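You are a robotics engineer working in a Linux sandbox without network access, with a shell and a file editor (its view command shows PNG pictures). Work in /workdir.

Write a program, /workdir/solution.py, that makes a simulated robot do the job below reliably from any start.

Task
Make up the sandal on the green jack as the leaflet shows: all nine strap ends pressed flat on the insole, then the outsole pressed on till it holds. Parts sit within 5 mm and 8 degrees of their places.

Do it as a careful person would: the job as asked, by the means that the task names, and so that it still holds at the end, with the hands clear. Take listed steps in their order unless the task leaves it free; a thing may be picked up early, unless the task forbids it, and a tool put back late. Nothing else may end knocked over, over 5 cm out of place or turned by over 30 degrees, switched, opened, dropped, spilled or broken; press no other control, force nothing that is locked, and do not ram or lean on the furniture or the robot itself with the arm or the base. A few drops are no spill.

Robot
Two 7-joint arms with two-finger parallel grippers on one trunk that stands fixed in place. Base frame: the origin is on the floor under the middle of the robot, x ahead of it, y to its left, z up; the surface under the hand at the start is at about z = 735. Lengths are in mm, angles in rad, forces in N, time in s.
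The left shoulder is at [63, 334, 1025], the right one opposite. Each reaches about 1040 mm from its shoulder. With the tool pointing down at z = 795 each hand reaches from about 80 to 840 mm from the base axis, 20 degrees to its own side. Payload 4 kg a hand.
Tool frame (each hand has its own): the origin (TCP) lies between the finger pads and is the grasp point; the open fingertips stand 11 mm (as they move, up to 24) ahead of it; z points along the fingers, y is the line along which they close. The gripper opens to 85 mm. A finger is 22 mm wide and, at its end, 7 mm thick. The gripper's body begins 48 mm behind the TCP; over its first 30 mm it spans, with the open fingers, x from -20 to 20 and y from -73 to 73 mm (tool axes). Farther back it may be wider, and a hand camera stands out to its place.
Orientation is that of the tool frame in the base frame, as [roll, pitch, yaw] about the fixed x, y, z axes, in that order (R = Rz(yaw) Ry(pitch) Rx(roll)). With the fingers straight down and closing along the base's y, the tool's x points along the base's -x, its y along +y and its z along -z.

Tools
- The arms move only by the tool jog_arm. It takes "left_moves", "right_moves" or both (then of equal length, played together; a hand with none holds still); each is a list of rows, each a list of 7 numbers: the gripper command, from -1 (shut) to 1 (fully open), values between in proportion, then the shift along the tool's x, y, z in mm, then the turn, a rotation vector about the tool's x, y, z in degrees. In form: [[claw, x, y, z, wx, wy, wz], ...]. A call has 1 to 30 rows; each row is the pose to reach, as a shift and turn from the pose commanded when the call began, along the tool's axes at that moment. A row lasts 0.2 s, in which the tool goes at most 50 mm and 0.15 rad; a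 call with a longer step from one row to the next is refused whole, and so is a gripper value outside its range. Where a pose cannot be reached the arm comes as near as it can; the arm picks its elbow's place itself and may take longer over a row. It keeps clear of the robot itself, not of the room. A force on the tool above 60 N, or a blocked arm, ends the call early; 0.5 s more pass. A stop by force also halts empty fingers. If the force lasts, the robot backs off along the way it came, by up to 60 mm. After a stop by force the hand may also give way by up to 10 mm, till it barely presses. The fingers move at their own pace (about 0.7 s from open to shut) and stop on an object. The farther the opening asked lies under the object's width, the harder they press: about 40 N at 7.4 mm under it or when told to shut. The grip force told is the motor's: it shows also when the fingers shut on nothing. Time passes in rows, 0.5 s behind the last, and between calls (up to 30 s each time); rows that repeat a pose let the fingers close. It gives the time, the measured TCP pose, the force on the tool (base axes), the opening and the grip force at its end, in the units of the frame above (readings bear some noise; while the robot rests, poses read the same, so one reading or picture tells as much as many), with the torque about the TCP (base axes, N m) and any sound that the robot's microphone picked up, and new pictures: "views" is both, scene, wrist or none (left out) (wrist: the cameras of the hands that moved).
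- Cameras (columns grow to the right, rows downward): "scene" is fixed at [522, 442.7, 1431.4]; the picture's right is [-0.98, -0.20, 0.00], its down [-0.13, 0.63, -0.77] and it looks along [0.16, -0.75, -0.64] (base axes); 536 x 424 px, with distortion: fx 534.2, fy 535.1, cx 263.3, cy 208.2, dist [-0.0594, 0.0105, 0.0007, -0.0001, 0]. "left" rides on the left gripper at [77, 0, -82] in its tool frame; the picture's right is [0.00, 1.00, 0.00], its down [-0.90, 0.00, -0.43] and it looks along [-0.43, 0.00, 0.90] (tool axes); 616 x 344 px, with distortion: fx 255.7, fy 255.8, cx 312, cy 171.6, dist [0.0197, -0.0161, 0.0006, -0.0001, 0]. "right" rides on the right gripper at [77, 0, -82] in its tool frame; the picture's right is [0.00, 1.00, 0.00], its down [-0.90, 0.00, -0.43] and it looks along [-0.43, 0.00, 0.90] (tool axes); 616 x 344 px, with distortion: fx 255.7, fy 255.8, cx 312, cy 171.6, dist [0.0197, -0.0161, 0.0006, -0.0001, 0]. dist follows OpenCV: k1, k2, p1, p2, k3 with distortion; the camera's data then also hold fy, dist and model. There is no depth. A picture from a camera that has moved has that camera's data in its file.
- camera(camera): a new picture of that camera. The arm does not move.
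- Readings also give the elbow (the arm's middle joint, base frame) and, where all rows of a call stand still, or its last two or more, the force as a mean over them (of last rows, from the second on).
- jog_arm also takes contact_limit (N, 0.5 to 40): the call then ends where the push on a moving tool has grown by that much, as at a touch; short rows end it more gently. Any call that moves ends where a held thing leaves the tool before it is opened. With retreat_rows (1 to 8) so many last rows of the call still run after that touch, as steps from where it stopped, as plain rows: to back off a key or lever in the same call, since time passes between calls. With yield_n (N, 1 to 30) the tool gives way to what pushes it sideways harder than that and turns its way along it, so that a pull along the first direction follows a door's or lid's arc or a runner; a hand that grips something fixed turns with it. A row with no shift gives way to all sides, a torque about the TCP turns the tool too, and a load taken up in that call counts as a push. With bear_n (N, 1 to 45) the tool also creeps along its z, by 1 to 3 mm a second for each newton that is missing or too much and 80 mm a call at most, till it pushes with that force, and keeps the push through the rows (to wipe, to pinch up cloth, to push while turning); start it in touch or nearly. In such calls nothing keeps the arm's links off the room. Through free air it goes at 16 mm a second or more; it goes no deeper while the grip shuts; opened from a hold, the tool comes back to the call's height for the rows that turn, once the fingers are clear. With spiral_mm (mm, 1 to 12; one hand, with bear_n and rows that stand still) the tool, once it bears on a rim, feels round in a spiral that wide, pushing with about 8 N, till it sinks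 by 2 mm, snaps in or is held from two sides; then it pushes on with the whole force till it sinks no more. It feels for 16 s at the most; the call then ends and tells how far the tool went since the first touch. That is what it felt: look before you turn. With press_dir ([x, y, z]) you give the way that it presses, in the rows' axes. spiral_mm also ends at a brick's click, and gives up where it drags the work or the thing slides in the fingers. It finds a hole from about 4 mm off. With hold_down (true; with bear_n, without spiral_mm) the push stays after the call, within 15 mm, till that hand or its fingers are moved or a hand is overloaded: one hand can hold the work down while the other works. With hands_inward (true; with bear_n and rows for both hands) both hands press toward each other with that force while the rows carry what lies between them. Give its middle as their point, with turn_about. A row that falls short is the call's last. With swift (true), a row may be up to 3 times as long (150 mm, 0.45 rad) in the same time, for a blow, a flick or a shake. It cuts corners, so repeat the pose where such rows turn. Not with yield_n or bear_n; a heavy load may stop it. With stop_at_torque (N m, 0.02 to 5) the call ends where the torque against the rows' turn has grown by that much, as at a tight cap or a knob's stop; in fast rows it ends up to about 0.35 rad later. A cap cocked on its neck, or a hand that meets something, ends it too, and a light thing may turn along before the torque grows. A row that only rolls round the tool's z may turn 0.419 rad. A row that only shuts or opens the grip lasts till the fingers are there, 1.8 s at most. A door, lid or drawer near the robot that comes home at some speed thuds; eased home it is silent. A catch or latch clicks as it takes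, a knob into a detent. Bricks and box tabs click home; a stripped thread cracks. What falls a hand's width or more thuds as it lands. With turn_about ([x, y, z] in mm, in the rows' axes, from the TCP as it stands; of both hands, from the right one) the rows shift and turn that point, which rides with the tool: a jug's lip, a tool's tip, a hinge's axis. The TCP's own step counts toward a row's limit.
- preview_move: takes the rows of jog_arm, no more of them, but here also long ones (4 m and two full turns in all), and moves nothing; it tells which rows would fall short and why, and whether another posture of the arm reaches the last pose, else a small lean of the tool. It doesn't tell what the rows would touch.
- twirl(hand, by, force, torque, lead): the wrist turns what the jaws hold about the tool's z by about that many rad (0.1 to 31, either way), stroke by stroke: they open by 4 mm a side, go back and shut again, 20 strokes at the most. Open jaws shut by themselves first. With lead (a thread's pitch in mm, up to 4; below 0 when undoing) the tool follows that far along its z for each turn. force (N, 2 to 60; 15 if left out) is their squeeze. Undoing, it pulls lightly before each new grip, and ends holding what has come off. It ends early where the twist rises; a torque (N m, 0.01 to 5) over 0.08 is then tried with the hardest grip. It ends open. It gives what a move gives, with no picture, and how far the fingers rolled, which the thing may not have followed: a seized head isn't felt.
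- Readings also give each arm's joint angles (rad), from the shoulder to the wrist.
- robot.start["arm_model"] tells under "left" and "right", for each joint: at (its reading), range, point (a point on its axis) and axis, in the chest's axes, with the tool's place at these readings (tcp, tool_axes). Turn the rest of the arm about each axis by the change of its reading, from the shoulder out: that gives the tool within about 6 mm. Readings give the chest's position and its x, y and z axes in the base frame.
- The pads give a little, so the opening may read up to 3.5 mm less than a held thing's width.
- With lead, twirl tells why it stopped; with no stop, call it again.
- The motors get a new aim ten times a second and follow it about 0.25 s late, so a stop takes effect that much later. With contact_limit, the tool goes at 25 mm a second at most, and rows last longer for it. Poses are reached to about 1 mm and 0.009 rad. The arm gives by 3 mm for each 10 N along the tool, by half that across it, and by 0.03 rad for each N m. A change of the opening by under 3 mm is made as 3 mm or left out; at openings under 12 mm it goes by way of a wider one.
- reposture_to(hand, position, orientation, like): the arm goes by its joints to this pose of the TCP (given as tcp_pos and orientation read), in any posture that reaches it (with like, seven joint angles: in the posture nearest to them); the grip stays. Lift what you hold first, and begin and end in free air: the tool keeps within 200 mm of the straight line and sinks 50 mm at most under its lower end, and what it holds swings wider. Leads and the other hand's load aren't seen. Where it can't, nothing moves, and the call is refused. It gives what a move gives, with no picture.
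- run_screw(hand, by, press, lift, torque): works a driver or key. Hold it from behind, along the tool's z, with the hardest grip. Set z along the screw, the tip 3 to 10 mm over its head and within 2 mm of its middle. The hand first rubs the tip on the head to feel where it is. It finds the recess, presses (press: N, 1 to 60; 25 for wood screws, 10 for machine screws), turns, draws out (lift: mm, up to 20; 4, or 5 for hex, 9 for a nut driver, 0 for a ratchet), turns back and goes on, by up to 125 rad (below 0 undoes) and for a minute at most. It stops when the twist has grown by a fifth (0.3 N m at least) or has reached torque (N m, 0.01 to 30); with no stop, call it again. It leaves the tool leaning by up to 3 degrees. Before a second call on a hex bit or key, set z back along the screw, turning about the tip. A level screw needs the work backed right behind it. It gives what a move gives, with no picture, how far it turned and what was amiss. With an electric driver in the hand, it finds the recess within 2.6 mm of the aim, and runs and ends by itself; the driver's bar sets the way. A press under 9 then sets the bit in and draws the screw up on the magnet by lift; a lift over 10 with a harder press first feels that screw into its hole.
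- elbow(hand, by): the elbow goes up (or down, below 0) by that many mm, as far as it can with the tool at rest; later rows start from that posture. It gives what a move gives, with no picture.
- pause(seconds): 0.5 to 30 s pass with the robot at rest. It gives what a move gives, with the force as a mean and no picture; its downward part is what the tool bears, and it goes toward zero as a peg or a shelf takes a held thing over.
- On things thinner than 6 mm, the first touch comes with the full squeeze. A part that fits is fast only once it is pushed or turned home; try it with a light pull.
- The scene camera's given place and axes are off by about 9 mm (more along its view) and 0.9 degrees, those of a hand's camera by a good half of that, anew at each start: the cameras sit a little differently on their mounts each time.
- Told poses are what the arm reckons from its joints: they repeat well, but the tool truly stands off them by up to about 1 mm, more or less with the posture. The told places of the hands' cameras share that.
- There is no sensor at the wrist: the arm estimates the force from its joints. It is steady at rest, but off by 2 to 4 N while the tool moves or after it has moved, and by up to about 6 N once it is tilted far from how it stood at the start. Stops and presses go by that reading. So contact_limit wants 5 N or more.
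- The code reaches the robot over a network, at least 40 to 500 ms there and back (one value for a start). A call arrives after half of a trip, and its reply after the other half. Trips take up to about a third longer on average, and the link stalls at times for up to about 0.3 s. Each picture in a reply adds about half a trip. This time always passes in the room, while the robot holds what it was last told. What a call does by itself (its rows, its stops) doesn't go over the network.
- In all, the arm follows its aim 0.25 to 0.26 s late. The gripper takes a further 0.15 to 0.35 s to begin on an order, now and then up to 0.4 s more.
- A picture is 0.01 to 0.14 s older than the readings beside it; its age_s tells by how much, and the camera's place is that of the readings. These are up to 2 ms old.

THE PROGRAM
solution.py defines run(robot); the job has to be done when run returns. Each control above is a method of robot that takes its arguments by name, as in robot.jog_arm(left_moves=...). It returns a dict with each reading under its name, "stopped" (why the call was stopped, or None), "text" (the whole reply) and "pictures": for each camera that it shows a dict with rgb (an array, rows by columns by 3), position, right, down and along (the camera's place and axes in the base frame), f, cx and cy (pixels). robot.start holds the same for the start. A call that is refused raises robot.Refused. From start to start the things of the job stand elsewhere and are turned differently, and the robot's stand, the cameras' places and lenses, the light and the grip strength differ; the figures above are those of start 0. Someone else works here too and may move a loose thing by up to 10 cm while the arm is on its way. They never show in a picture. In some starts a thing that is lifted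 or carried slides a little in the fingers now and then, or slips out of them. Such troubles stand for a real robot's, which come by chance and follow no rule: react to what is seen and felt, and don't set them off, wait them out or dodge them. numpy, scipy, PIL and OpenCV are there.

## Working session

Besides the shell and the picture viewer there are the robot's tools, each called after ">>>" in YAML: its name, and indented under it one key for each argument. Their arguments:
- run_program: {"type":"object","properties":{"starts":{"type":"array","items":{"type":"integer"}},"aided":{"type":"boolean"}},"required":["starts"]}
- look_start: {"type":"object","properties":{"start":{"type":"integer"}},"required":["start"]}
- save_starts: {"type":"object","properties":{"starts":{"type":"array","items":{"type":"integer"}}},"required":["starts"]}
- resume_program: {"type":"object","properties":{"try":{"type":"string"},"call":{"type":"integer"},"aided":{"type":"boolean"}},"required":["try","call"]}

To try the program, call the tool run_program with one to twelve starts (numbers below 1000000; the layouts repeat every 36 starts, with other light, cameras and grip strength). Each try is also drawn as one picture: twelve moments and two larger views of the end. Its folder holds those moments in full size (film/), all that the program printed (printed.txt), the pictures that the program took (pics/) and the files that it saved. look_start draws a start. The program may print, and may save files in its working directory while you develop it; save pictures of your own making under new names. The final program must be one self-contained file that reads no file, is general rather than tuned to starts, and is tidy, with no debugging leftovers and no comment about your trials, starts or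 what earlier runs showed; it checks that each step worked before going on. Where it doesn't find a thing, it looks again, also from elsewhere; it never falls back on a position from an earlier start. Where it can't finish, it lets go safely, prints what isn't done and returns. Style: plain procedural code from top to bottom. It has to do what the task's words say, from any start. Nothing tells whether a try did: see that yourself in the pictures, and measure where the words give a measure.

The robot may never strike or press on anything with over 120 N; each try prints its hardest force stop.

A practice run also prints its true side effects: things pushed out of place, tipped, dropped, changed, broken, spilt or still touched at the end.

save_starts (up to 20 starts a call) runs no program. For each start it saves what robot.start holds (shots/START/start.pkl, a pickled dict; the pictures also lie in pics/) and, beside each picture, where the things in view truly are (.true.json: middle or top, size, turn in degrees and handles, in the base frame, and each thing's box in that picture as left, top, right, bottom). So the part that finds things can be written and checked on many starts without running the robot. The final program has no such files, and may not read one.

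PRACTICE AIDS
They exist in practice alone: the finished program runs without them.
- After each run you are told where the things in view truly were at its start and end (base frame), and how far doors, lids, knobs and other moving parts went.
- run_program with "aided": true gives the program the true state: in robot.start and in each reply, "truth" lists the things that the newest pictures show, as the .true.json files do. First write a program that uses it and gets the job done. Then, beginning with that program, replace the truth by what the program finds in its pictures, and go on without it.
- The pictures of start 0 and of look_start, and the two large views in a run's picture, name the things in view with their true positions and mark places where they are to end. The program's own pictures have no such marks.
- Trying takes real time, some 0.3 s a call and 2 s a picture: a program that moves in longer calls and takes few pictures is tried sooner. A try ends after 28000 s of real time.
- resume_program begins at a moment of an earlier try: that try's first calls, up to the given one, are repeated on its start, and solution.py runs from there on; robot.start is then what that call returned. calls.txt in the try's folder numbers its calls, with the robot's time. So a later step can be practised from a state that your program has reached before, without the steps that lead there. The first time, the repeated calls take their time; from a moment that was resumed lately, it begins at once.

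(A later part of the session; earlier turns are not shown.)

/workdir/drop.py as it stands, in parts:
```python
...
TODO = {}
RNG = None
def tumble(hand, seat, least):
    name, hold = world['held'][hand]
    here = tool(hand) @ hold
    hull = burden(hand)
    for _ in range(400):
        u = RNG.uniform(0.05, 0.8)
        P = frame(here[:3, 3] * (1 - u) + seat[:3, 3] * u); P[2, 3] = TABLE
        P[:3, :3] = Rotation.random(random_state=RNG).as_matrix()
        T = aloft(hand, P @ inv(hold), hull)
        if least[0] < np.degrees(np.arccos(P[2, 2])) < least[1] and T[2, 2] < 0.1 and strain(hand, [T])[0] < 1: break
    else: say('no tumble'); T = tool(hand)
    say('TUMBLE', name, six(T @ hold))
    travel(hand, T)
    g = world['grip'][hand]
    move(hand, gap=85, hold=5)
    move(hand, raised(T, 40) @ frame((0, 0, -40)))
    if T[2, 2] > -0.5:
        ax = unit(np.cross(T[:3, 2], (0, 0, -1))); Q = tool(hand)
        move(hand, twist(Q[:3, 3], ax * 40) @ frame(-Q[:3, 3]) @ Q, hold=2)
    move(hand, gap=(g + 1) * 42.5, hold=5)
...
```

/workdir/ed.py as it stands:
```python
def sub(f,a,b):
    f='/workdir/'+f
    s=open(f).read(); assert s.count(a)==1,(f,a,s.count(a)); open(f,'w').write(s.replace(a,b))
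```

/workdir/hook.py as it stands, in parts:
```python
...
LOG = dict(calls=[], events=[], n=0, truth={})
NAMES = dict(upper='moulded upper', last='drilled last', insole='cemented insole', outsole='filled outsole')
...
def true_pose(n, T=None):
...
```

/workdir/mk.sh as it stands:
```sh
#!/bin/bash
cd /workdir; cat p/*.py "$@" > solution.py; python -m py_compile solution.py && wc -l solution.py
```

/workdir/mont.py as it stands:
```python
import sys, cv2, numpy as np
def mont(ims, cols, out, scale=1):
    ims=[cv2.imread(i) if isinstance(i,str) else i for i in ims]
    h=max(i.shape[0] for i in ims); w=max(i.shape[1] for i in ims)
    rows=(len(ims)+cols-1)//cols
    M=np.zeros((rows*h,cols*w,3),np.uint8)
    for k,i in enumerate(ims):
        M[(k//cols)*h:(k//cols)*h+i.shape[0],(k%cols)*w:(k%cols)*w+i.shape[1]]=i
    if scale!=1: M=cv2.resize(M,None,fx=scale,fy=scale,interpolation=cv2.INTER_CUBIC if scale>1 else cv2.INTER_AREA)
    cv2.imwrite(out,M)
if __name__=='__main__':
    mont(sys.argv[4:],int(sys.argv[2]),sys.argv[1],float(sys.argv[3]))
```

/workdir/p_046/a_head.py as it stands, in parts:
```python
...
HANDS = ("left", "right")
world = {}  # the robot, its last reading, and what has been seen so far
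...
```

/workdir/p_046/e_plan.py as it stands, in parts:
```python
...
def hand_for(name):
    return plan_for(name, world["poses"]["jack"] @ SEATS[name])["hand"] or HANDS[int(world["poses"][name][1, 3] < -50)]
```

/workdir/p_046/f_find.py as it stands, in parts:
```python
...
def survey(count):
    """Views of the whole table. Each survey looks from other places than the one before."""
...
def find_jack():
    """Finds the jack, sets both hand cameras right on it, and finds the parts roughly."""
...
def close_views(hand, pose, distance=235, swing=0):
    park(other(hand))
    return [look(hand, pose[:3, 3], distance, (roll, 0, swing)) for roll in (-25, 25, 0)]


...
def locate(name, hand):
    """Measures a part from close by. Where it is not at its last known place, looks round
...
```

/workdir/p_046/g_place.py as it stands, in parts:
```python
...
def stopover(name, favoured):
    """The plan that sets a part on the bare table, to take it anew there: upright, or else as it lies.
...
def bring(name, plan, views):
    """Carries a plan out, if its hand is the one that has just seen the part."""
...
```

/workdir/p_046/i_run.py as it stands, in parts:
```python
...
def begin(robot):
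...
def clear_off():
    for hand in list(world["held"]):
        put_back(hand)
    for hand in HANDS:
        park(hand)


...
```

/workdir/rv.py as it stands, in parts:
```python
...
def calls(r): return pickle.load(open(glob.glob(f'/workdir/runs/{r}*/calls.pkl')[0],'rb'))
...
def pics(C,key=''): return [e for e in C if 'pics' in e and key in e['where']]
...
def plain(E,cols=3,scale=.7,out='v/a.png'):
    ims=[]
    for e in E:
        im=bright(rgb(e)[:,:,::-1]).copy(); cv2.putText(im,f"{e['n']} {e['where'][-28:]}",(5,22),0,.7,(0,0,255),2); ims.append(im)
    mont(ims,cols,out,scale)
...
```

>>> run_program:
  starts: [3025,3027,3029,3031,3033,3034]
  aided: true

```text
start 3025: the program crashed; ended at 142 s after 53 calls; force stops 0; side effects: none; picture: runs/047_start3025/film.png
truly, at the start (base frame, mm): moulded upper middle [734.0, -162.0, 771.0], turned -117.0 degrees; drilled last middle [507.0, -213.0, 786.0], turned 27.0 degrees; cemented insole middle [793.0, -228.0, 749.0], turned -89.0 degrees; filled outsole middle [782.0, -6.0, 742.0], turned -88.0 degrees; left footbed middle [604.0, -424.0, 750.0], turned 2.0 degrees; rib rest middle [604.0, -424.0, 741.0], turned 2.0 degrees; peg block middle [487.0, -224.0, 753.0], turned 27.0 degrees; toe rest middle [603.0, 27.0, 753.0], turned 2.0 degrees; left tread sole middle [608.0, -524.0, 742.0], turned 2.0 degrees; sixth strap end middle [696.0, -211.0, 793.0], turned to 125.0 degrees (shut 0.0, open 125.0); fifth strap end middle [701.0, -230.0, 778.0], turned to 125.0 degrees (shut 0.0, open 125.0); seventh strap end middle [702.0, -191.0, 807.0], turned to 125.0 degrees (shut 0.0, open 125.0); left toe strap middle [733.0, -413.0, 759.0], turned 2.0 degrees; fourth strap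 end middle [719.0, -248.0, 762.0], turned to 125.0 degrees (shut 0.0, open 125.0); polishing cloth middle [564.0, 314.0, 755.0], its own corners [[537.0, 432.0, 738.0], [561.0, 332.0, 736.0], [659.0, 211.0, 736.0], [516.0, 352.0, 748.0]], 20% lying open; third strap end middle [748.0, -239.0, 763.0], turned to 124.2 degrees (shut 0.0, open 125.0)
truly, at the end (base frame, mm): moulded upper middle [734.0, -162.0, 771.0], turned -117.0 degrees; drilled last middle [507.0, -213.0, 786.0], turned 27.0 degrees; cemented insole middle [793.0, -228.0, 749.0], turned -89.0 degrees; filled outsole middle [782.0, -6.0, 742.0], turned -88.0 degrees; eighth strap end middle [723.0, -159.0, 828.0], turned to 125.0 degrees (shut 0.0, open 125.0); seventh strap end middle [702.0, -191.0, 807.0], turned to 125.0 degrees (shut 0.0, open 125.0); ninth strap end middle [781.0, -174.0, 805.0], turned to 125.0 degrees (shut 0.0, open 125.0); sixth strap end middle [696.0, -211.0, 793.0], turned to 125.0 degrees (shut 0.0, open 125.0); first strap end middle [771.0, -202.0, 785.0], turned to 125.0 degrees (shut 0.0, open 125.0); second strap end middle [762.0, -220.0, 773.0], turned to 125.0 degrees (shut 0.0, open 125.0); fifth strap end middle [701.0, -230.0, 778.0], turned to 125.0 degrees (shut 0.0, open 125.0); third strap end middle [748.0, -239.0, 763.0], turned to 124.2 degrees (shut 0.0, open 125.0); fourth strap end middle [719.0, -248.0, 762.0], turned to 125.0 degrees (shut 0.0, open 125.0); left toe strap middle [733.0, -413.0, 759.0], turned 2.0 degrees; left instep strap middle [808.0, -408.0, 758.0], turned 2.0 degrees; leaflet middle [947.0, -91.0, 868.0], turned -87.0 degrees
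truly, parts that move: sixth strap end turns from 0 (shut) to 125 (open) degrees: 125 at the start, 125 to 125 on the way, 125 at the end; fifth strap end turns from 0 (shut) to 125 (open) degrees: 125 at the start, 125 to 125 on the way, 125 at the end; seventh strap end turns from 0 (shut) to 125 (open) degrees: 125 at the start, 125 to 125 on the way, 125 at the end; fourth strap end turns from 0 (shut) to 125 (open) degrees: 125 at the start, 125 to 125 on the way, 125 at the end; third strap end turns from 0 (shut) to 125 (open) degrees: 124.2 at the start, 124.2 to 124.2 on the way, 124.2 at the end; second strap end turns from 0 (shut) to 125 (open) degrees: 125 at the start, 125 to 125 on the way, 125 at the end; first strap end turns from 0 (shut) to 125 (open) degrees: 125 at the start, 125 to 125 on the way, 125 at the end; eighth strap end turns from 0 (shut) to 125 (open) degrees: 125 at the start, 125 to 125 on the way, 125 at the end
Traceback (most recent call last):
  File "solution.py", line 1584, in run
    try: _run(Spy(robot))
         ~~~~^^^^^^^^^^^^
  File "solution.py", line 1629, in _run
    bring(name, plan, views)
    ~~~~~^^^^^^^^^^^^^^^^^^^
  File "solution.py", line 1270, in bring
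    raise RuntimeError(f"the {name} lies where no hand can take it")
RuntimeError: the insole lies where no hand can take it

start 3027: the program ran to its end; ended at 361 s after 164 calls; force stops 0; side effects: none; picture: runs/047_start3027/film.png
truly, at the start (base frame, mm): moulded upper middle [444.0, -80.0, 769.0], turned -15.0 degrees; drilled last middle [531.0, -241.0, 786.0], turned 23.0 degrees; cemented insole middle [741.0, -267.0, 749.0], turned -51.0 degrees; filled outsole middle [785.0, -11.0, 742.0], turned 94.0 degrees; peg block middle [510.0, -251.0, 753.0], turned 23.0 degrees; sixth strap end middle [476.0, -121.0, 810.0], turned to 125.0 degrees (shut 0.0, open 125.0); seventh strap end middle [451.0, -119.0, 810.0], turned to 125.0 degrees (shut 0.0, open 125.0); second strap end middle [486.0, -52.0, 810.0], turned to 125.0 degrees (shut 0.0, open 125.0); third strap end middle [509.0, -63.0, 810.0], turned to 125.0 degrees (shut 0.0, open 125.0); fifth strap end middle [500.0, -113.0, 810.0], turned to 125.0 degrees (shut 0.0, open 125.0); first strap end middle [464.0, -46.0, 810.0], turned to 125.0 degrees (shut 0.0, open 125.0); fourth strap end middle [521.0, -91.0, 810.0], turned to 125.0 degrees (shut 0.0, open 125.0); ninth strap end middle [428.0, -41.0, 811.0], turned to 125.0 degrees (shut 0.0, open 125.0); eighth strap end middle [411.0, -103.0, 811.0], turned to 125.0 degrees (shut 0.0, open 125.0); left footbed middle [616.0, -412.0, 750.0], turned 6.0 degrees; rib rest middle [616.0, -412.0, 741.0], turned 6.0 degrees
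truly, at the end (base frame, mm): moulded upper middle [449.0, -105.0, 766.0], turned -17.0 degrees; drilled last middle [531.0, -241.0, 786.0], turned 23.0 degrees; cemented insole middle [724.0, -259.0, 749.0], turned -42.0 degrees; filled outsole middle [740.0, -112.0, 752.0], turned 121.0 degrees; polishing cloth middle [534.0, 323.0, 755.0], its own corners [[501.0, 438.0, 738.0], [531.0, 340.0, 736.0], [635.0, 225.0, 736.0], [484.0, 358.0, 748.0]], 20% lying open; wax stick middle [648.0, 536.0, 764.0], turned -84.0 degrees; small punch middle [306.0, 834.0, 765.0], turned -84.0 degrees; left tread sole middle [626.0, -511.0, 742.0], turned 6.0 degrees; left footbed middle [616.0, -412.0, 750.0], turned 6.0 degrees; small punch middle [349.0, 838.0, 765.0], turned -84.0 degrees; rib rest middle [616.0, -412.0, 741.0], turned 6.0 degrees; cream jar middle [642.0, 606.0, 755.0], turned 96.0 degrees; peg block middle [510.0, -251.0, 753.0], turned 23.0 degrees; medium punch middle [393.0, 842.0, 765.0], turned -84.0 degrees; shoe brush middle [632.0, 705.0, 752.0], turned -84.0 degrees; punch rack middle [326.0, 856.0, 746.0], turned -84.0 degrees
truly, parts that move: sixth strap end turns from 0 (shut) to 125 (open) degrees: 125 at the start, 125 to 125 on the way, 125 at the end; seventh strap end turns from 0 (shut) to 125 (open) degrees: 125 at the start, 125 to 125 on the way, 125 at the end; second strap end turns from 0 (shut) to 125 (open) degrees: 125 at the start, 125 to 125 on the way, 125 at the end; third strap end turns from 0 (shut) to 125 (open) degrees: 125 at the start, 115.8 to 125 on the way, 115.8 at the end; fifth strap end turns from 0 (shut) to 125 (open) degrees: 125 at the start, 125 to 125 on the way, 125 at the end; first strap end turns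 from 0 (shut) to 125 (open) degrees: 125 at the start, 124.9 to 125 on the way, 124.9 at the end; fourth strap end turns from 0 (shut) to 125 (open) degrees: 125 at the start, 122.3 to 125 on the way, 122.3 at the end; ninth strap end turns from 0 (shut) to 125 (open) degrees: 125 at the start, 125 to 125 on the way, 125 at the end

start 3029: the program ran to its end; ended at 393 s after 167 calls; force stops 0; side effects: none; picture: runs/047_start3029/film.png
truly, at the start (base frame, mm): moulded upper middle [533.0, 36.0, 765.0], turned 11.0 degrees; drilled last middle [526.0, -292.0, 786.0], turned 1.0 degrees; cemented insole middle [681.0, -358.0, 749.0], turned -67.0 degrees; filled outsole middle [770.0, -103.0, 742.0], turned -86.0 degrees; eighth strap end middle [504.0, 58.0, 810.0], turned to 125.0 degrees (shut 0.0, open 125.0); seventh strap end middle [547.0, 64.0, 812.0], turned to 125.0 degrees (shut 0.0, open 125.0); sixth strap end middle [571.0, 70.0, 806.0], turned to 125.0 degrees (shut 0.0, open 125.0); fifth strap end middle [590.0, 79.0, 792.0], turned to 125.0 degrees (shut 0.0, open 125.0); ninth strap end middle [497.0, 80.0, 750.0], turned to 125.0 degrees (shut 0.0, open 125.0); first strap end middle [532.0, 88.0, 744.0], turned to 123.2 degrees (shut 0.0, open 125.0); fourth strap end middle [601.0, 91.0, 767.0], turned to 125.0 degrees (shut 0.0, open 125.0); second strap end middle [554.0, 93.0, 743.0], turned to 125.0 degrees (shut 0.0, open 125.0); third strap end middle [579.0, 96.0, 745.0], turned to 125.0 degrees (shut 0.0, open 125.0); toe rest middle [539.0, -44.0, 753.0], turned 24.0 degrees; peg block middle [503.0, -293.0, 753.0], turned 1.0 degrees; polishing cloth middle [592.0, 236.0, 755.0], its own corners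 [[577.0, 355.0, 738.0], [592.0, 253.0, 736.0], [677.0, 124.0, 736.0], [548.0, 278.0, 748.0]], 20% lying open
truly, at the end (base frame, mm): moulded upper middle [491.0, 94.0, 763.0], turned -148.0 degrees; drilled last middle [526.0, -292.0, 786.0], turned 1.0 degrees; cemented insole middle [684.0, -359.0, 749.0], turned -59.0 degrees; filled outsole middle [767.0, -179.0, 747.0], turned 146.0 degrees; left footbed middle [561.0, -503.0, 750.0], turned -3.0 degrees; left tread sole middle [555.0, -603.0, 742.0], turned -3.0 degrees; peg block middle [503.0, -293.0, 753.0], turned 1.0 degrees; left toe strap middle [690.0, -505.0, 759.0], turned -3.0 degrees
truly, parts that move: eighth strap end turns from 0 (shut) to 125 (open) degrees: 125 at the start, 125 to 125 on the way, 125 at the end; seventh strap end turns from 0 (shut) to 125 (open) degrees: 125 at the start, 125 to 125 on the way, 125 at the end; sixth strap end turns from 0 (shut) to 125 (open) degrees: 125 at the start, 125 to 125 on the way, 125 at the end; fifth strap end turns from 0 (shut) to 125 (open) degrees: 125 at the start, 125 to 125 on the way, 125 at the end; ninth strap end turns from 0 (shut) to 125 (open) degrees: 125 at the start, 124.8 to 125 on the way, 124.8 at the end; first strap end turns from 0 (shut) to 125 (open) degrees: 123.2 at the start, 123.2 to 123.3 on the way, 123.3 at the end; fourth strap end turns from 0 (shut) to 125 (open) degrees: 125 at the start, 125 to 125 on the way, 125 at the end; second strap end turns from 0 (shut) to 125 (open) degrees: 125 at the start, 125 to 125 on the way, 125 at the end

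start 3031: the program ran to its end; ended at 383 s after 180 calls; force stops 0; side effects: none; picture: runs/047_start3031/film.png
truly, at the start (base frame, mm): moulded upper middle [586.0, 19.0, 769.0], turned -18.0 degrees; drilled last middle [590.0, -352.0, 786.0], turned -24.0 degrees; cemented insole middle [745.0, -393.0, 749.0], turned -98.0 degrees; filled outsole middle [753.0, -89.0, 742.0], turned -81.0 degrees; ninth strap end middle [572.0, 59.0, 811.0], turned to 125.0 degrees (shut 0.0, open 125.0); eighth strap end middle [552.0, -2.0, 811.0], turned to 125.0 degrees (shut 0.0, open 125.0); first strap end middle [608.0, 52.0, 810.0], turned to 125.0 degrees (shut 0.0, open 125.0); seventh strap end middle [592.0, -19.0, 810.0], turned to 125.0 degrees (shut 0.0, open 125.0); second strap end middle [630.0, 45.0, 810.0], turned to 125.0 degrees (shut 0.0, open 125.0); sixth strap end middle [617.0, -23.0, 810.0], turned to 125.0 degrees (shut 0.0, open 125.0); third strap end middle [652.0, 33.0, 810.0], turned to 125.0 degrees (shut 0.0, open 125.0); fifth strap end middle [641.0, -16.0, 810.0], turned to 125.0 degrees (shut 0.0, open 125.0); fourth strap end middle [663.0, 4.0, 810.0], turned to 125.0 degrees (shut 0.0, open 125.0); left footbed middle [554.0, -502.0, 750.0], turned -4.0 degrees; rib rest middle [554.0, -501.0, 741.0], turned -4.0 degrees; peg block middle [568.0, -343.0, 753.0], turned -24.0 degrees
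truly, at the end (base frame, mm): moulded upper middle [490.0, -76.0, 766.0], turned -70.0 degrees; drilled last middle [590.0, -352.0, 786.0], turned -24.0 degrees; cemented insole middle [714.0, -407.0, 746.0], turned -95.0 degrees; filled outsole middle [822.0, -83.0, 751.0], turned -98.0 degrees; left footbed middle [554.0, -502.0, 750.0], turned -4.0 degrees; rib rest middle [554.0, -501.0, 741.0], turned -4.0 degrees; left tread sole middle [547.0, -601.0, 742.0], turned -4.0 degrees; peg block middle [568.0, -343.0, 753.0], turned -24.0 degrees; left toe strap middle [684.0, -506.0, 759.0], turned -4.0 degrees
truly, parts that move: ninth strap end turns from 0 (shut) to 125 (open) degrees: 125 at the start, 125 to 125 on the way, 125 at the end; eighth strap end turns from 0 (shut) to 125 (open) degrees: 125 at the start, 125 to 125 on the way, 125 at the end; first strap end turns from 0 (shut) to 125 (open) degrees: 125 at the start, 120.3 to 125 on the way, 120.3 at the end; seventh strap end turns from 0 (shut) to 125 (open) degrees: 125 at the start, 125 to 125 on the way, 125 at the end; second strap end turns from 0 (shut) to 125 (open) degrees: 125 at the start, 116.6 to 125 on the way, 116.6 at the end; sixth strap end turns from 0 (shut) to 125 (open) degrees: 125 at the start, 125 to 125 on the way, 125 at the end; third strap end turns from 0 (shut) to 125 (open) degrees: 125 at the start, 125 to 125.1 on the way, 125.1 at the end; fifth strap end turns from 0 (shut) to 125 (open) degrees: 125 at the start, 125 to 125 on the way, 125 at the end

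start 3033: the program ran to its end; ended at 364 s after 168 calls; force stops 0; side effects: none; picture: runs/047_start3033/film.png
truly, at the start (base frame, mm): moulded upper middle [516.0, -135.0, 766.0], turned -122.0 degrees; drilled last middle [534.0, -333.0, 786.0], turned -25.0 degrees; cemented insole middle [782.0, -316.0, 749.0], turned -89.0 degrees; filled outsole middle [745.0, -133.0, 742.0], turned -73.0 degrees; ninth strap end middle [507.0, -121.0, 823.0], turned to 125.0 degrees (shut 0.0, open 125.0); eighth strap end middle [485.0, -87.0, 774.0], turned to 125.0 degrees (shut 0.0, open 125.0); first strap end middle [492.0, -153.0, 814.0], turned to 125.0 degrees (shut 0.0, open 125.0); toe rest middle [578.0, -69.0, 753.0], turned 10.0 degrees; second strap end middle [480.0, -172.0, 806.0], turned to 125.0 degrees (shut 0.0, open 125.0); polishing cloth middle [498.0, 210.0, 755.0], its own corners [[456.0, 322.0, 738.0], [494.0, 227.0, 736.0], [608.0, 121.0, 736.0], [446.0, 241.0, 748.0]], 20% lying open; seventh strap end middle [463.0, -120.0, 755.0], turned to 125.0 degrees (shut 0.0, open 125.0); third strap end middle [467.0, -190.0, 794.0], turned to 125.0 degrees (shut 0.0, open 125.0); peg block middle [513.0, -324.0, 753.0], turned -25.0 degrees; sixth strap end middle [453.0, -142.0, 750.0], turned to 125.0 degrees (shut 0.0, open 125.0); fifth strap end middle [447.0, -166.0, 753.0], turned to 125.0 degrees (shut 0.0, open 125.0); fourth strap end middle [449.0, -191.0, 769.0], turned to 125.0 degrees (shut 0.0, open 125.0)
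truly, at the end (base frame, mm): moulded upper middle [505.0, -227.0, 803.0], turned 151.0 degrees; drilled last middle [534.0, -333.0, 786.0], turned -25.0 degrees; cemented insole middle [748.0, -324.0, 744.0], turned -82.0 degrees; filled outsole middle [690.0, -70.0, 742.0], turned -84.0 degrees; small punch middle [271.0, 708.0, 765.0], turned -80.0 degrees; medium punch middle [314.0, 716.0, 765.0], turned -80.0 degrees; seventh strap end middle [464.0, -265.0, 802.0], turned to 125.0 degrees (shut 0.0, open 125.0); eighth strap end middle [503.0, -285.0, 805.0], turned to 125.1 degrees (shut 0.0, open 125.0); sixth strap end middle [444.0, -251.0, 795.0], turned to 125.0 degrees (shut 0.0, open 125.0); cream jar middle [581.0, 501.0, 755.0], turned 100.0 degrees; shoe brush middle [563.0, 599.0, 752.0], turned -80.0 degrees; punch rack middle [245.0, 724.0, 746.0], turned -80.0 degrees; wax stick middle [594.0, 432.0, 764.0], turned -80.0 degrees; peg block middle [513.0, -324.0, 753.0], turned -25.0 degrees; fifth strap end middle [432.0, -235.0, 782.0], turned to 125.0 degrees (shut 0.0, open 125.0); fourth strap end middle [430.0, -215.0, 759.0], turned to 123.0 degrees (shut 0.0, open 125.0)
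truly, parts that move: ninth strap end turns from 0 (shut) to 125 (open) degrees: 125 at the start, 124.9 to 125 on the way, 124.9 at the end; eighth strap end turns from 0 (shut) to 125 (open) degrees: 125 at the start, 125 to 125.1 on the way, 125.1 at the end; first strap end turns from 0 (shut) to 125 (open) degrees: 125 at the start, 125 to 125 on the way, 125 at the end; second strap end turns from 0 (shut) to 125 (open) degrees: 125 at the start, 125 to 125 on the way, 125 at the end; seventh strap end turns from 0 (shut) to 125 (open) degrees: 125 at the start, 125 to 125 on the way, 125 at the end; third strap end turns from 0 (shut) to 125 (open) degrees: 125 at the start, 121.8 to 125 on the way, 121.8 at the end; sixth strap end turns from 0 (shut) to 125 (open) degrees: 125 at the start, 125 to 125 on the way, 125 at the end; fifth strap end turns from 0 (shut) to 125 (open) degrees: 125 at the start, 125 to 125 on the way, 125 at the end

start 3034: the program ran to its end; ended at 332 s after 166 calls; force stops 0; side effects: none; picture: runs/047_start3034/film.png
truly, at the start (base frame, mm): moulded upper middle [437.0, -59.0, 769.0], turned -136.0 degrees; drilled last middle [599.0, -289.0, 786.0], turned 29.0 degrees; cemented insole middle [790.0, -203.0, 749.0], turned -94.0 degrees; filled outsole middle [696.0, -8.0, 742.0], turned 101.0 degrees; ninth strap end middle [443.0, -70.0, 827.0], turned to 125.0 degrees (shut 0.0, open 125.0); eighth strap end middle [412.0, -19.0, 803.0], turned to 125.0 degrees (shut 0.0, open 125.0); first strap end middle [423.0, -96.0, 809.0], turned to 125.0 degrees (shut 0.0, open 125.0); seventh strap end middle [385.0, -42.0, 778.0], turned to 125.0 degrees (shut 0.0, open 125.0); second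 strap end middle [409.0, -110.0, 797.0], turned to 125.0 degrees (shut 0.0, open 125.0); sixth strap end middle [372.0, -60.0, 767.0], turned to 125.0 degrees (shut 0.0, open 125.0); third strap end middle [392.0, -121.0, 782.0], turned to 125.0 degrees (shut 0.0, open 125.0); fifth strap end middle [365.0, -83.0, 761.0], turned to 125.0 degrees (shut 0.0, open 125.0); toe rest middle [550.0, -37.0, 753.0], turned 4.0 degrees; fourth strap end middle [369.0, -113.0, 764.0], turned to 125.0 degrees (shut 0.0, open 125.0); polishing cloth middle [554.0, 278.0, 755.0], its own corners [[524.0, 394.0, 738.0], [551.0, 295.0, 736.0], [652.0, 177.0, 736.0], [505.0, 314.0, 748.0]], 20% lying open; peg block middle [580.0, -300.0, 753.0], turned 29.0 degrees
truly, at the end (base frame, mm): moulded upper middle [461.0, 11.0, 763.0], turned 104.0 degrees; drilled last middle [599.0, -289.0, 786.0], turned 29.0 degrees; cemented insole middle [762.0, -210.0, 745.0], turned -89.0 degrees; filled outsole middle [750.0, -16.0, 742.0], turned 110.0 degrees; medium punch middle [428.0, 801.0, 765.0], turned -86.0 degrees; left footbed middle [614.0, -459.0, 750.0], turned 4.0 degrees; rib rest middle [613.0, -459.0, 741.0], turned 4.0 degrees; left tread sole middle [621.0, -559.0, 742.0], turned 4.0 degrees; polishing cloth middle [554.0, 278.0, 755.0], its own corners [[524.0, 394.0, 738.0], [551.0, 295.0, 736.0], [652.0, 177.0, 736.0], [505.0, 314.0, 748.0]], 20% lying open; punch rack middle [361.0, 817.0, 746.0], turned -86.0 degrees; peg block middle [580.0, -300.0, 753.0], turned 29.0 degrees; wax stick middle [674.0, 487.0, 764.0], turned -86.0 degrees; cream jar middle [669.0, 557.0, 755.0], turned 94.0 degrees; shoe brush middle [663.0, 657.0, 752.0], turned -86.0 degrees
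truly, parts that move: ninth strap end turns from 0 (shut) to 125 (open) degrees: 125 at the start, 124.9 to 125.1 on the way, 124.9 at the end; eighth strap end turns from 0 (shut) to 125 (open) degrees: 125 at the start, 125 to 125 on the way, 125 at the end; first strap end turns from 0 (shut) to 125 (open) degrees: 125 at the start, 124.8 to 125 on the way, 124.8 at the end; seventh strap end turns from 0 (shut) to 125 (open) degrees: 125 at the start, 125 to 125 on the way, 125 at the end; second strap end turns from 0 (shut) to 125 (open) degrees: 125 at the start, 124.9 to 125 on the way, 124.9 at the end; sixth strap end turns from 0 (shut) to 125 (open) degrees: 125 at the start, 112 to 125 on the way, 112 at the end; third strap end turns from 0 (shut) to 125 (open) degrees: 125 at the start, 119 to 125 on the way, 119 at the end; fifth strap end turns from 0 (shut) to 125 (open) degrees: 125 at the start, 125 to 125 on the way, 125 at the end
```

```bash
cd /workdir && for s in 3027 3031 3033; do echo == $s; grep -v -e search -e calibrate runs/047_start$s/log.txt | cut -c1-190; done
```

```text
== 3027
53 129s measure insole 0.85 rel [ 109.2 -167.4   14.2   -1.1   -0.3  -56.2] err [-0.5  0.8 -0.5 -1.1 -0.3  0.5] tilt 0
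53 129s stopover right (array([621.,  68., 741.,   0.,   0.,   0.]), 'roll -0 pitch -10 yaw -0 flip 0 cost 5.0')
58 145s grip insole right True score 0.72 gap 43.5 44.4 roll -0 pitch -10 yaw -0 flip 0 cost 5.0
62 150s held True 0.75 gap 43.2 rel [ 112.6 -172.2  182.5   -0.5    1.5  -54.8] err [-0.3  0.4 -1.2 -0.5  1.5 -0.2] tilt 1
62 150s no tumble
62 150s TUMBLE insole [ 745.2 -270.5  916.8   -0.5    1.5  -49.2]
70 165s PUT BACK
77 175s measure outsole 0.93 rel [176.9  82.6   8.1   1.1  -0.1  88.3] err [ 0.4  0.8  0.4  1.1 -0.1 -0.1] tilt 0
77 175s stopover right (array([633. ,  68. , 746.1,   0. ,   0. ,   0. ]), 'roll 3 pitch -30 yaw -12 flip 0 cost 9.5')
82 190s grip outsole right True score 0.83 gap 43.5 18.7 roll 3 pitch -30 yaw -12 flip 0 cost 9.5
86 195s held True 0.68 gap 43.5 rel [164.8  84.4 188.4  -0.1  -1.5  81.4] err [-0.1  1.1 -0.3 -0.1 -1.5  0. ] tilt 0
86 195s TUMBLE outsole [727.   15.2 988.1 124.5  34.5 -60.7]
94 217s PUT BACK
101 234s measure upper 0.62 rel [-168.8   46.9   34.9    0.2    0.5  -20.8] err [-0.5 -0.2 -0.2  0.2  0.5  0. ] tilt 0
101 234s stopover right (array([456. ,  47. , 773.8,   0. ,   0. ,   0. ]), 'roll 0 pitch -40 yaw -90 flip 1 cost 8.9')
106 247s grip upper right True score 0.58 gap 14.1 44.6 roll 0 pitch -40 yaw -90 flip 1 cost 8.9
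110 252s held True 0.55 gap 14.1 rel [-166.7   47.7  214.7   -0.1    0.8  -20.6] err [-0.4  0.6  0.3 -0.3  0.5  0.4] tilt 1
110 252s TUMBLE upper [ 452.3    2.   969.2 -126.6    4.1   38.8]
118 273s PUT BACK
164 361s END  [None, None, None, None, None, None, None, None, None] cpu 33.258006439
== 3031
53 127s measure insole 0.91 rel [ 152.8 -178.1   14.4    0.5   -0.6  -93.4] err [ 1.  -0.1 -0.3  0.5 -0.6  0.3] tilt 0
53 127s stopover right (array([ 405., -103.,  741.,    0.,    0.,    0.]), 'roll -0 pitch -10 yaw -0 flip 0 cost 5.0')
60 146s grip insole right True score 0.80 gap 43.6 43.0 roll -0 pitch -10 yaw -0 flip 0 cost 5.0
64 150s held True 0.70 gap 43.6 rel [ 138.9 -179.7  182.3    0.1   -0.   -93.1] err [ 0.6 -0.2 -1.4  0.1 -0.  -0.5] tilt 0
64 150s no tumble
64 150s TUMBLE insole [ 730.7 -394.5  916.6    0.1   -0.   -97.5]
71 165s PUT BACK
79 183s measure outsole 0.92 rel [138.6 126.3   7.7   0.   -0.4 -76.1] err [-0.4  0.7 -0.   0.  -0.4  0.8] tilt 0
79 183s stopover left (array([ 405. , -103. ,  746.1,    0. ,    0. ,    0. ]), 'roll -0 pitch -30 yaw -0 flip 0 cost 5.8')
81 191s grip outsole left False score 0.04 gap 74.4 0.1 roll -0 pitch -30 yaw -0 flip 0 cost 5.8
88 202s measure outsole 0.02 rel [138.  127.1  10.9 -17.9   4.  -80.4] err [-90.2  15.    3.2 -17.9   4.   -4.6] tilt 0
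88 202s measure outsole 0.92 rel [146.4  37.7   8.3  -0.1  -0.5 -75.3] err [-1.5  1.3  0.6 -0.1 -0.5  0.5] tilt 0
95 220s measure outsole 0.92 rel [145.6  36.9   8.6  -0.4   0.1 -75.3] err [-0.  -0.1  0.9 -0.4  0.1  0.3] tilt 0
95 220s stopover right (array([ 405. , -103. ,  746.1,    0. ,    0. ,    0. ]), 'roll 0 pitch 20 yaw -6 flip 0 cost 7.7')
100 235s grip outsole right True score 0.73 gap 43.2 13.9 roll 0 pitch 20 yaw -6 flip 0 cost 7.7
104 240s held True 0.63 gap 42.8 rel [131.2  34.3 187.5   0.1  -0.7 -76.1] err [ 0.6  0.2  0.8  0.1 -0.7 -0.5] tilt 0
104 240s no tumble
104 240s TUMBLE outsole [ 739.3 -180.6  921.8    0.1   -0.7  -80.5]
111 254s PUT BACK
118 266s measure upper 0.53 rel [-36.2 221.4  34.9   0.5   0.2 -13.5] err [ 0.4 -0.4 -0.2  0.5  0.2  0.2] tilt 0
118 266s stopover right (array([ 405. , -103. ,  773.8,    0. ,    0. , -120. ]), 'roll 0 pitch -40 yaw -90 flip 1 cost 9.2')
123 279s grip upper right True score 0.57 gap 14.0 44.0 roll 0 pitch -40 yaw -90 flip 1 cost 9.2
127 285s held True 0.55 gap 14.0 rel [-37.1 222.3 216.5  -0.3   0.2 -13.3] err [-0.4  0.2 -0.8 -0.2  0.2 -0. ] tilt 0
127 285s TUMBLE upper [ 461.8  -64.4  956.3 -128.7   34.6  161.9]
135 306s PUT BACK
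180 383s END  [None, None, None, None, None, None, None, None, None] cpu 39.8617335
== 3033
53 133s measure insole 0.94 rel [ 143.5 -129.8   14.1   -0.9   -0.5  -99. ] err [-0.2 -0.4 -0.6 -0.9 -0.5  0.5] tilt 0
53 133s stopover right (array([ 381., -253.,  741.,    0.,    0.,    0.]), 'roll -3 pitch 0 yaw -0 flip 0 cost 7.0')
60 152s grip insole right True score 0.81 gap 43.8 35.4 roll -3 pitch 0 yaw -0 flip 0 cost 7.0
64 157s held True 0.70 gap 43.8 rel [ 116.6 -128.4  182.4   -0.3    1.   -98.1] err [ 0.3 -0.1 -1.3 -0.3  1.   0.3] tilt 0
64 157s no tumble
64 157s TUMBLE insole [ 754.9 -319.3  916.7   -0.3    1.   -87.7]
71 173s PUT BACK
78 186s measure outsole 0.93 rel [141.   56.4   7.8  -0.7  -0.1 -83.5] err [ 0.2  0.3  0.1 -0.7 -0.1 -0.1] tilt 0
78 186s stopover right (array([ 381. , -253. ,  746.1,    0. ,    0. ,   60. ]), 'roll -0 pitch -10 yaw 6 flip 0 cost 6.0')
83 200s grip outsole right True score 0.83 gap 44.8 18.7 roll -0 pitch -10 yaw 6 flip 0 cost 6.0
87 205s held True 0.74 gap 44.8 rel [116.4  50.5 188.9  -0.3  -0.4 -83.1] err [-0.5  0.4  0.2 -0.3 -0.4  0.4] tilt 0
87 205s no tumble
87 205s TUMBLE outsole [ 722.2 -143.4  923.2   -0.3   -0.4  -72.6]
94 220s PUT BACK
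102 238s measure upper 0.54 rel [ -84.9   96.4   31.8   53.7   20.3 -132.4] err [-1.2 -0.4  0.1 -1.1 -0.4 -0.3] tilt 58
102 238s stopover left (array([435. , -76. , 773.8,   0. ,   0. ,   0. ]), 'roll -0 pitch -20 yaw 90 flip 1 cost 9.6')
110 257s grip upper left True score 0.56 gap 14.0 35.6 roll -0 pitch -20 yaw 90 flip 1 cost 9.6
114 262s held True 0.53 gap 14.0 rel [ -83.9   96.1  197.5   55.    20.  -132.2] err [-1.7 -1.1 -1.2 -0.1  0.1 -0.1] tilt 57
114 262s no tumble
114 262s TUMBLE upper [ 517.8 -134.2  931.8   55.    20.  -121.9]
121 276s PUT BACK
168 364s END  [125.0, None, None, 123.0, 125.0, 125.0, 125.0, 125.1, 124.9] cpu 34.028572955
```

```bash
cd /workdir && cat > t.py <<'E'
from rv import *
E=[]
for s in (3027,3029,3031,3033,3034):
    P=pics(calls(f'047_start{s}'),'close_views')
    E+=[P[-7],P[-4],P[-1]]
plain(E,3,.75)
E
python t.py
```

```text
(no output)
```

View /workdir/v/a.png

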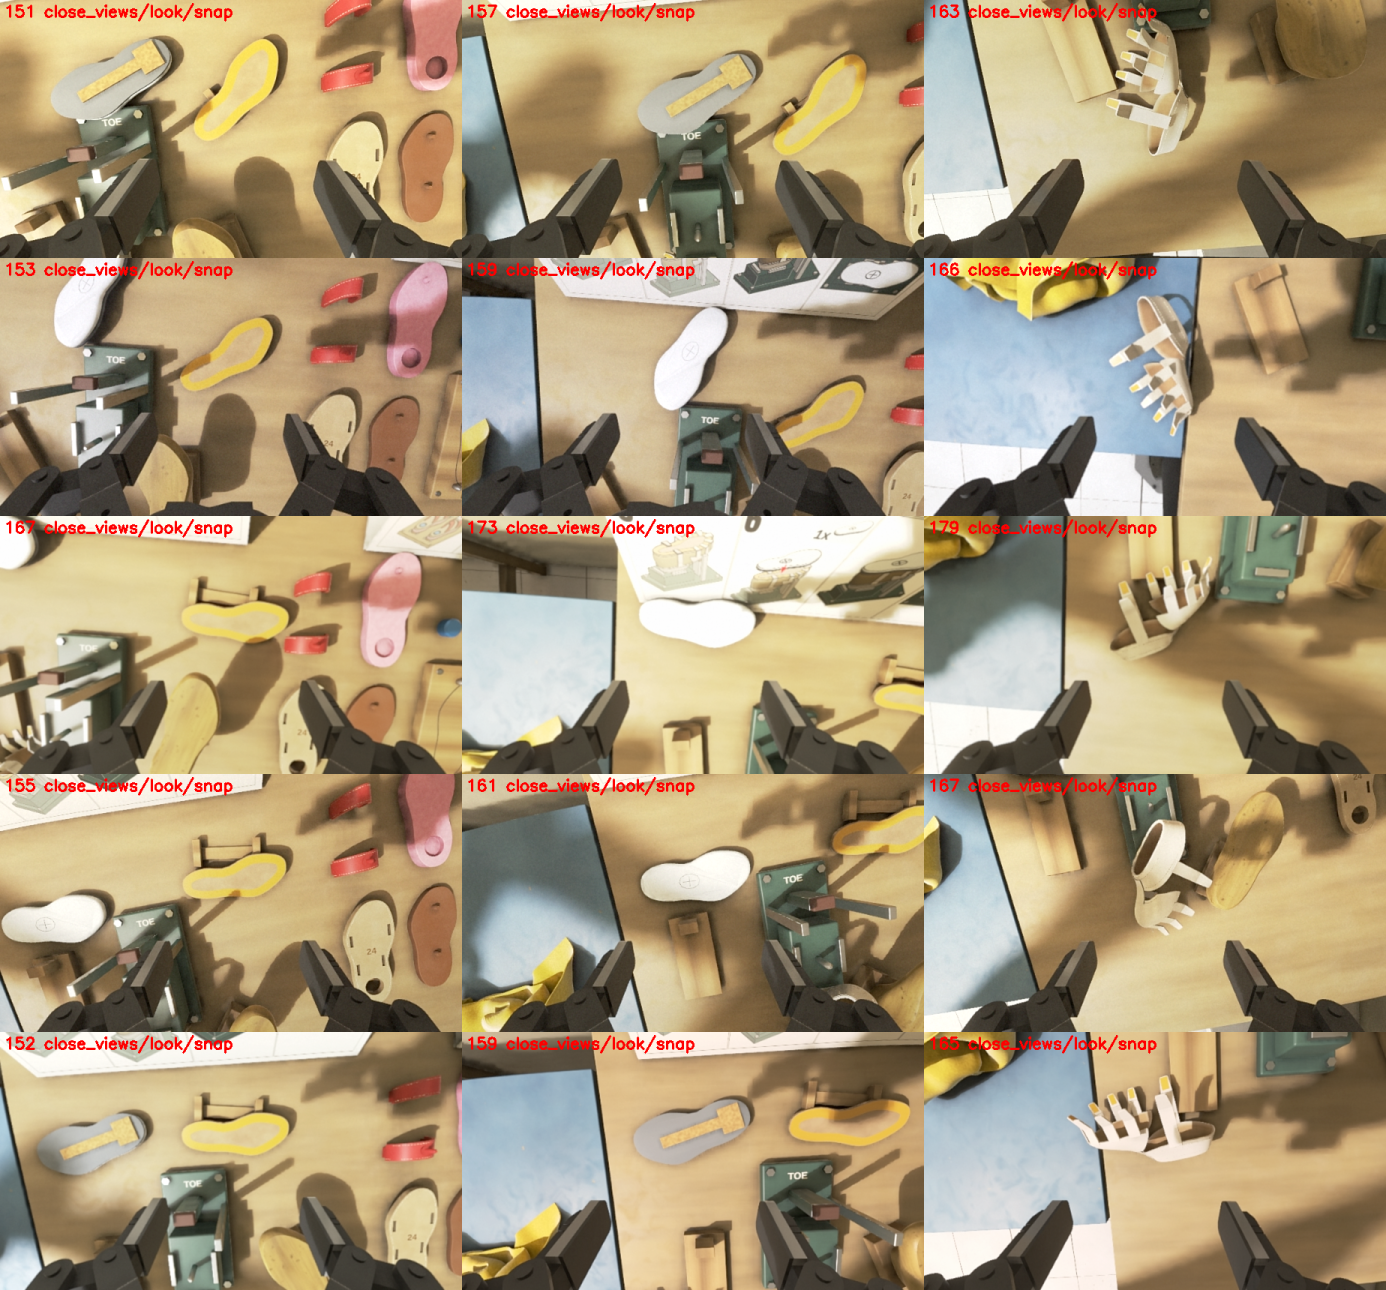

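```bash
cd /workdir && python - <<'E'
from ed import sub
sub('drop.py','''    for _ in range(400):
        u = RNG.uniform(0.05, 0.8)''','''    for k in range(20000):
        u = RNG.uniform(0.2, 1.0)''')
sub('drop.py',"T[2, 2] < 0.1 and","T[2, 2] < 0.15 and")
E
cat > x.py <<'E'
def _run(robot):
    begin(robot); find_jack()
    for name in ('insole',):
        world['grasps'][name] = [g for g in world['grasps'][name] if abs(g['taken'][0, 2]) > .6]
        TODO[name] = (125, 180)
        hand = hand_for(name)
        for _ in range(3):
            views = locate(name, hand)
            plan = stopover(name, views[0]['hand']); hand = plan['hand']
            bring(name, plan, views)
            if name not in TODO: break
    survey(0)
    for name in ('insole',):
        T = [true_pose(name, e['truth']) for e in LOG['calls'][-40:] if 'truth' in e and NAMES[name] in e['truth']]
        if T: close_views(HANDS[int(T[-1][1, 3] < -50)], T[-1])
    clear_off()
E
./mk.sh hook.py drop.py x.py
```

```text
1636 solution.py
```

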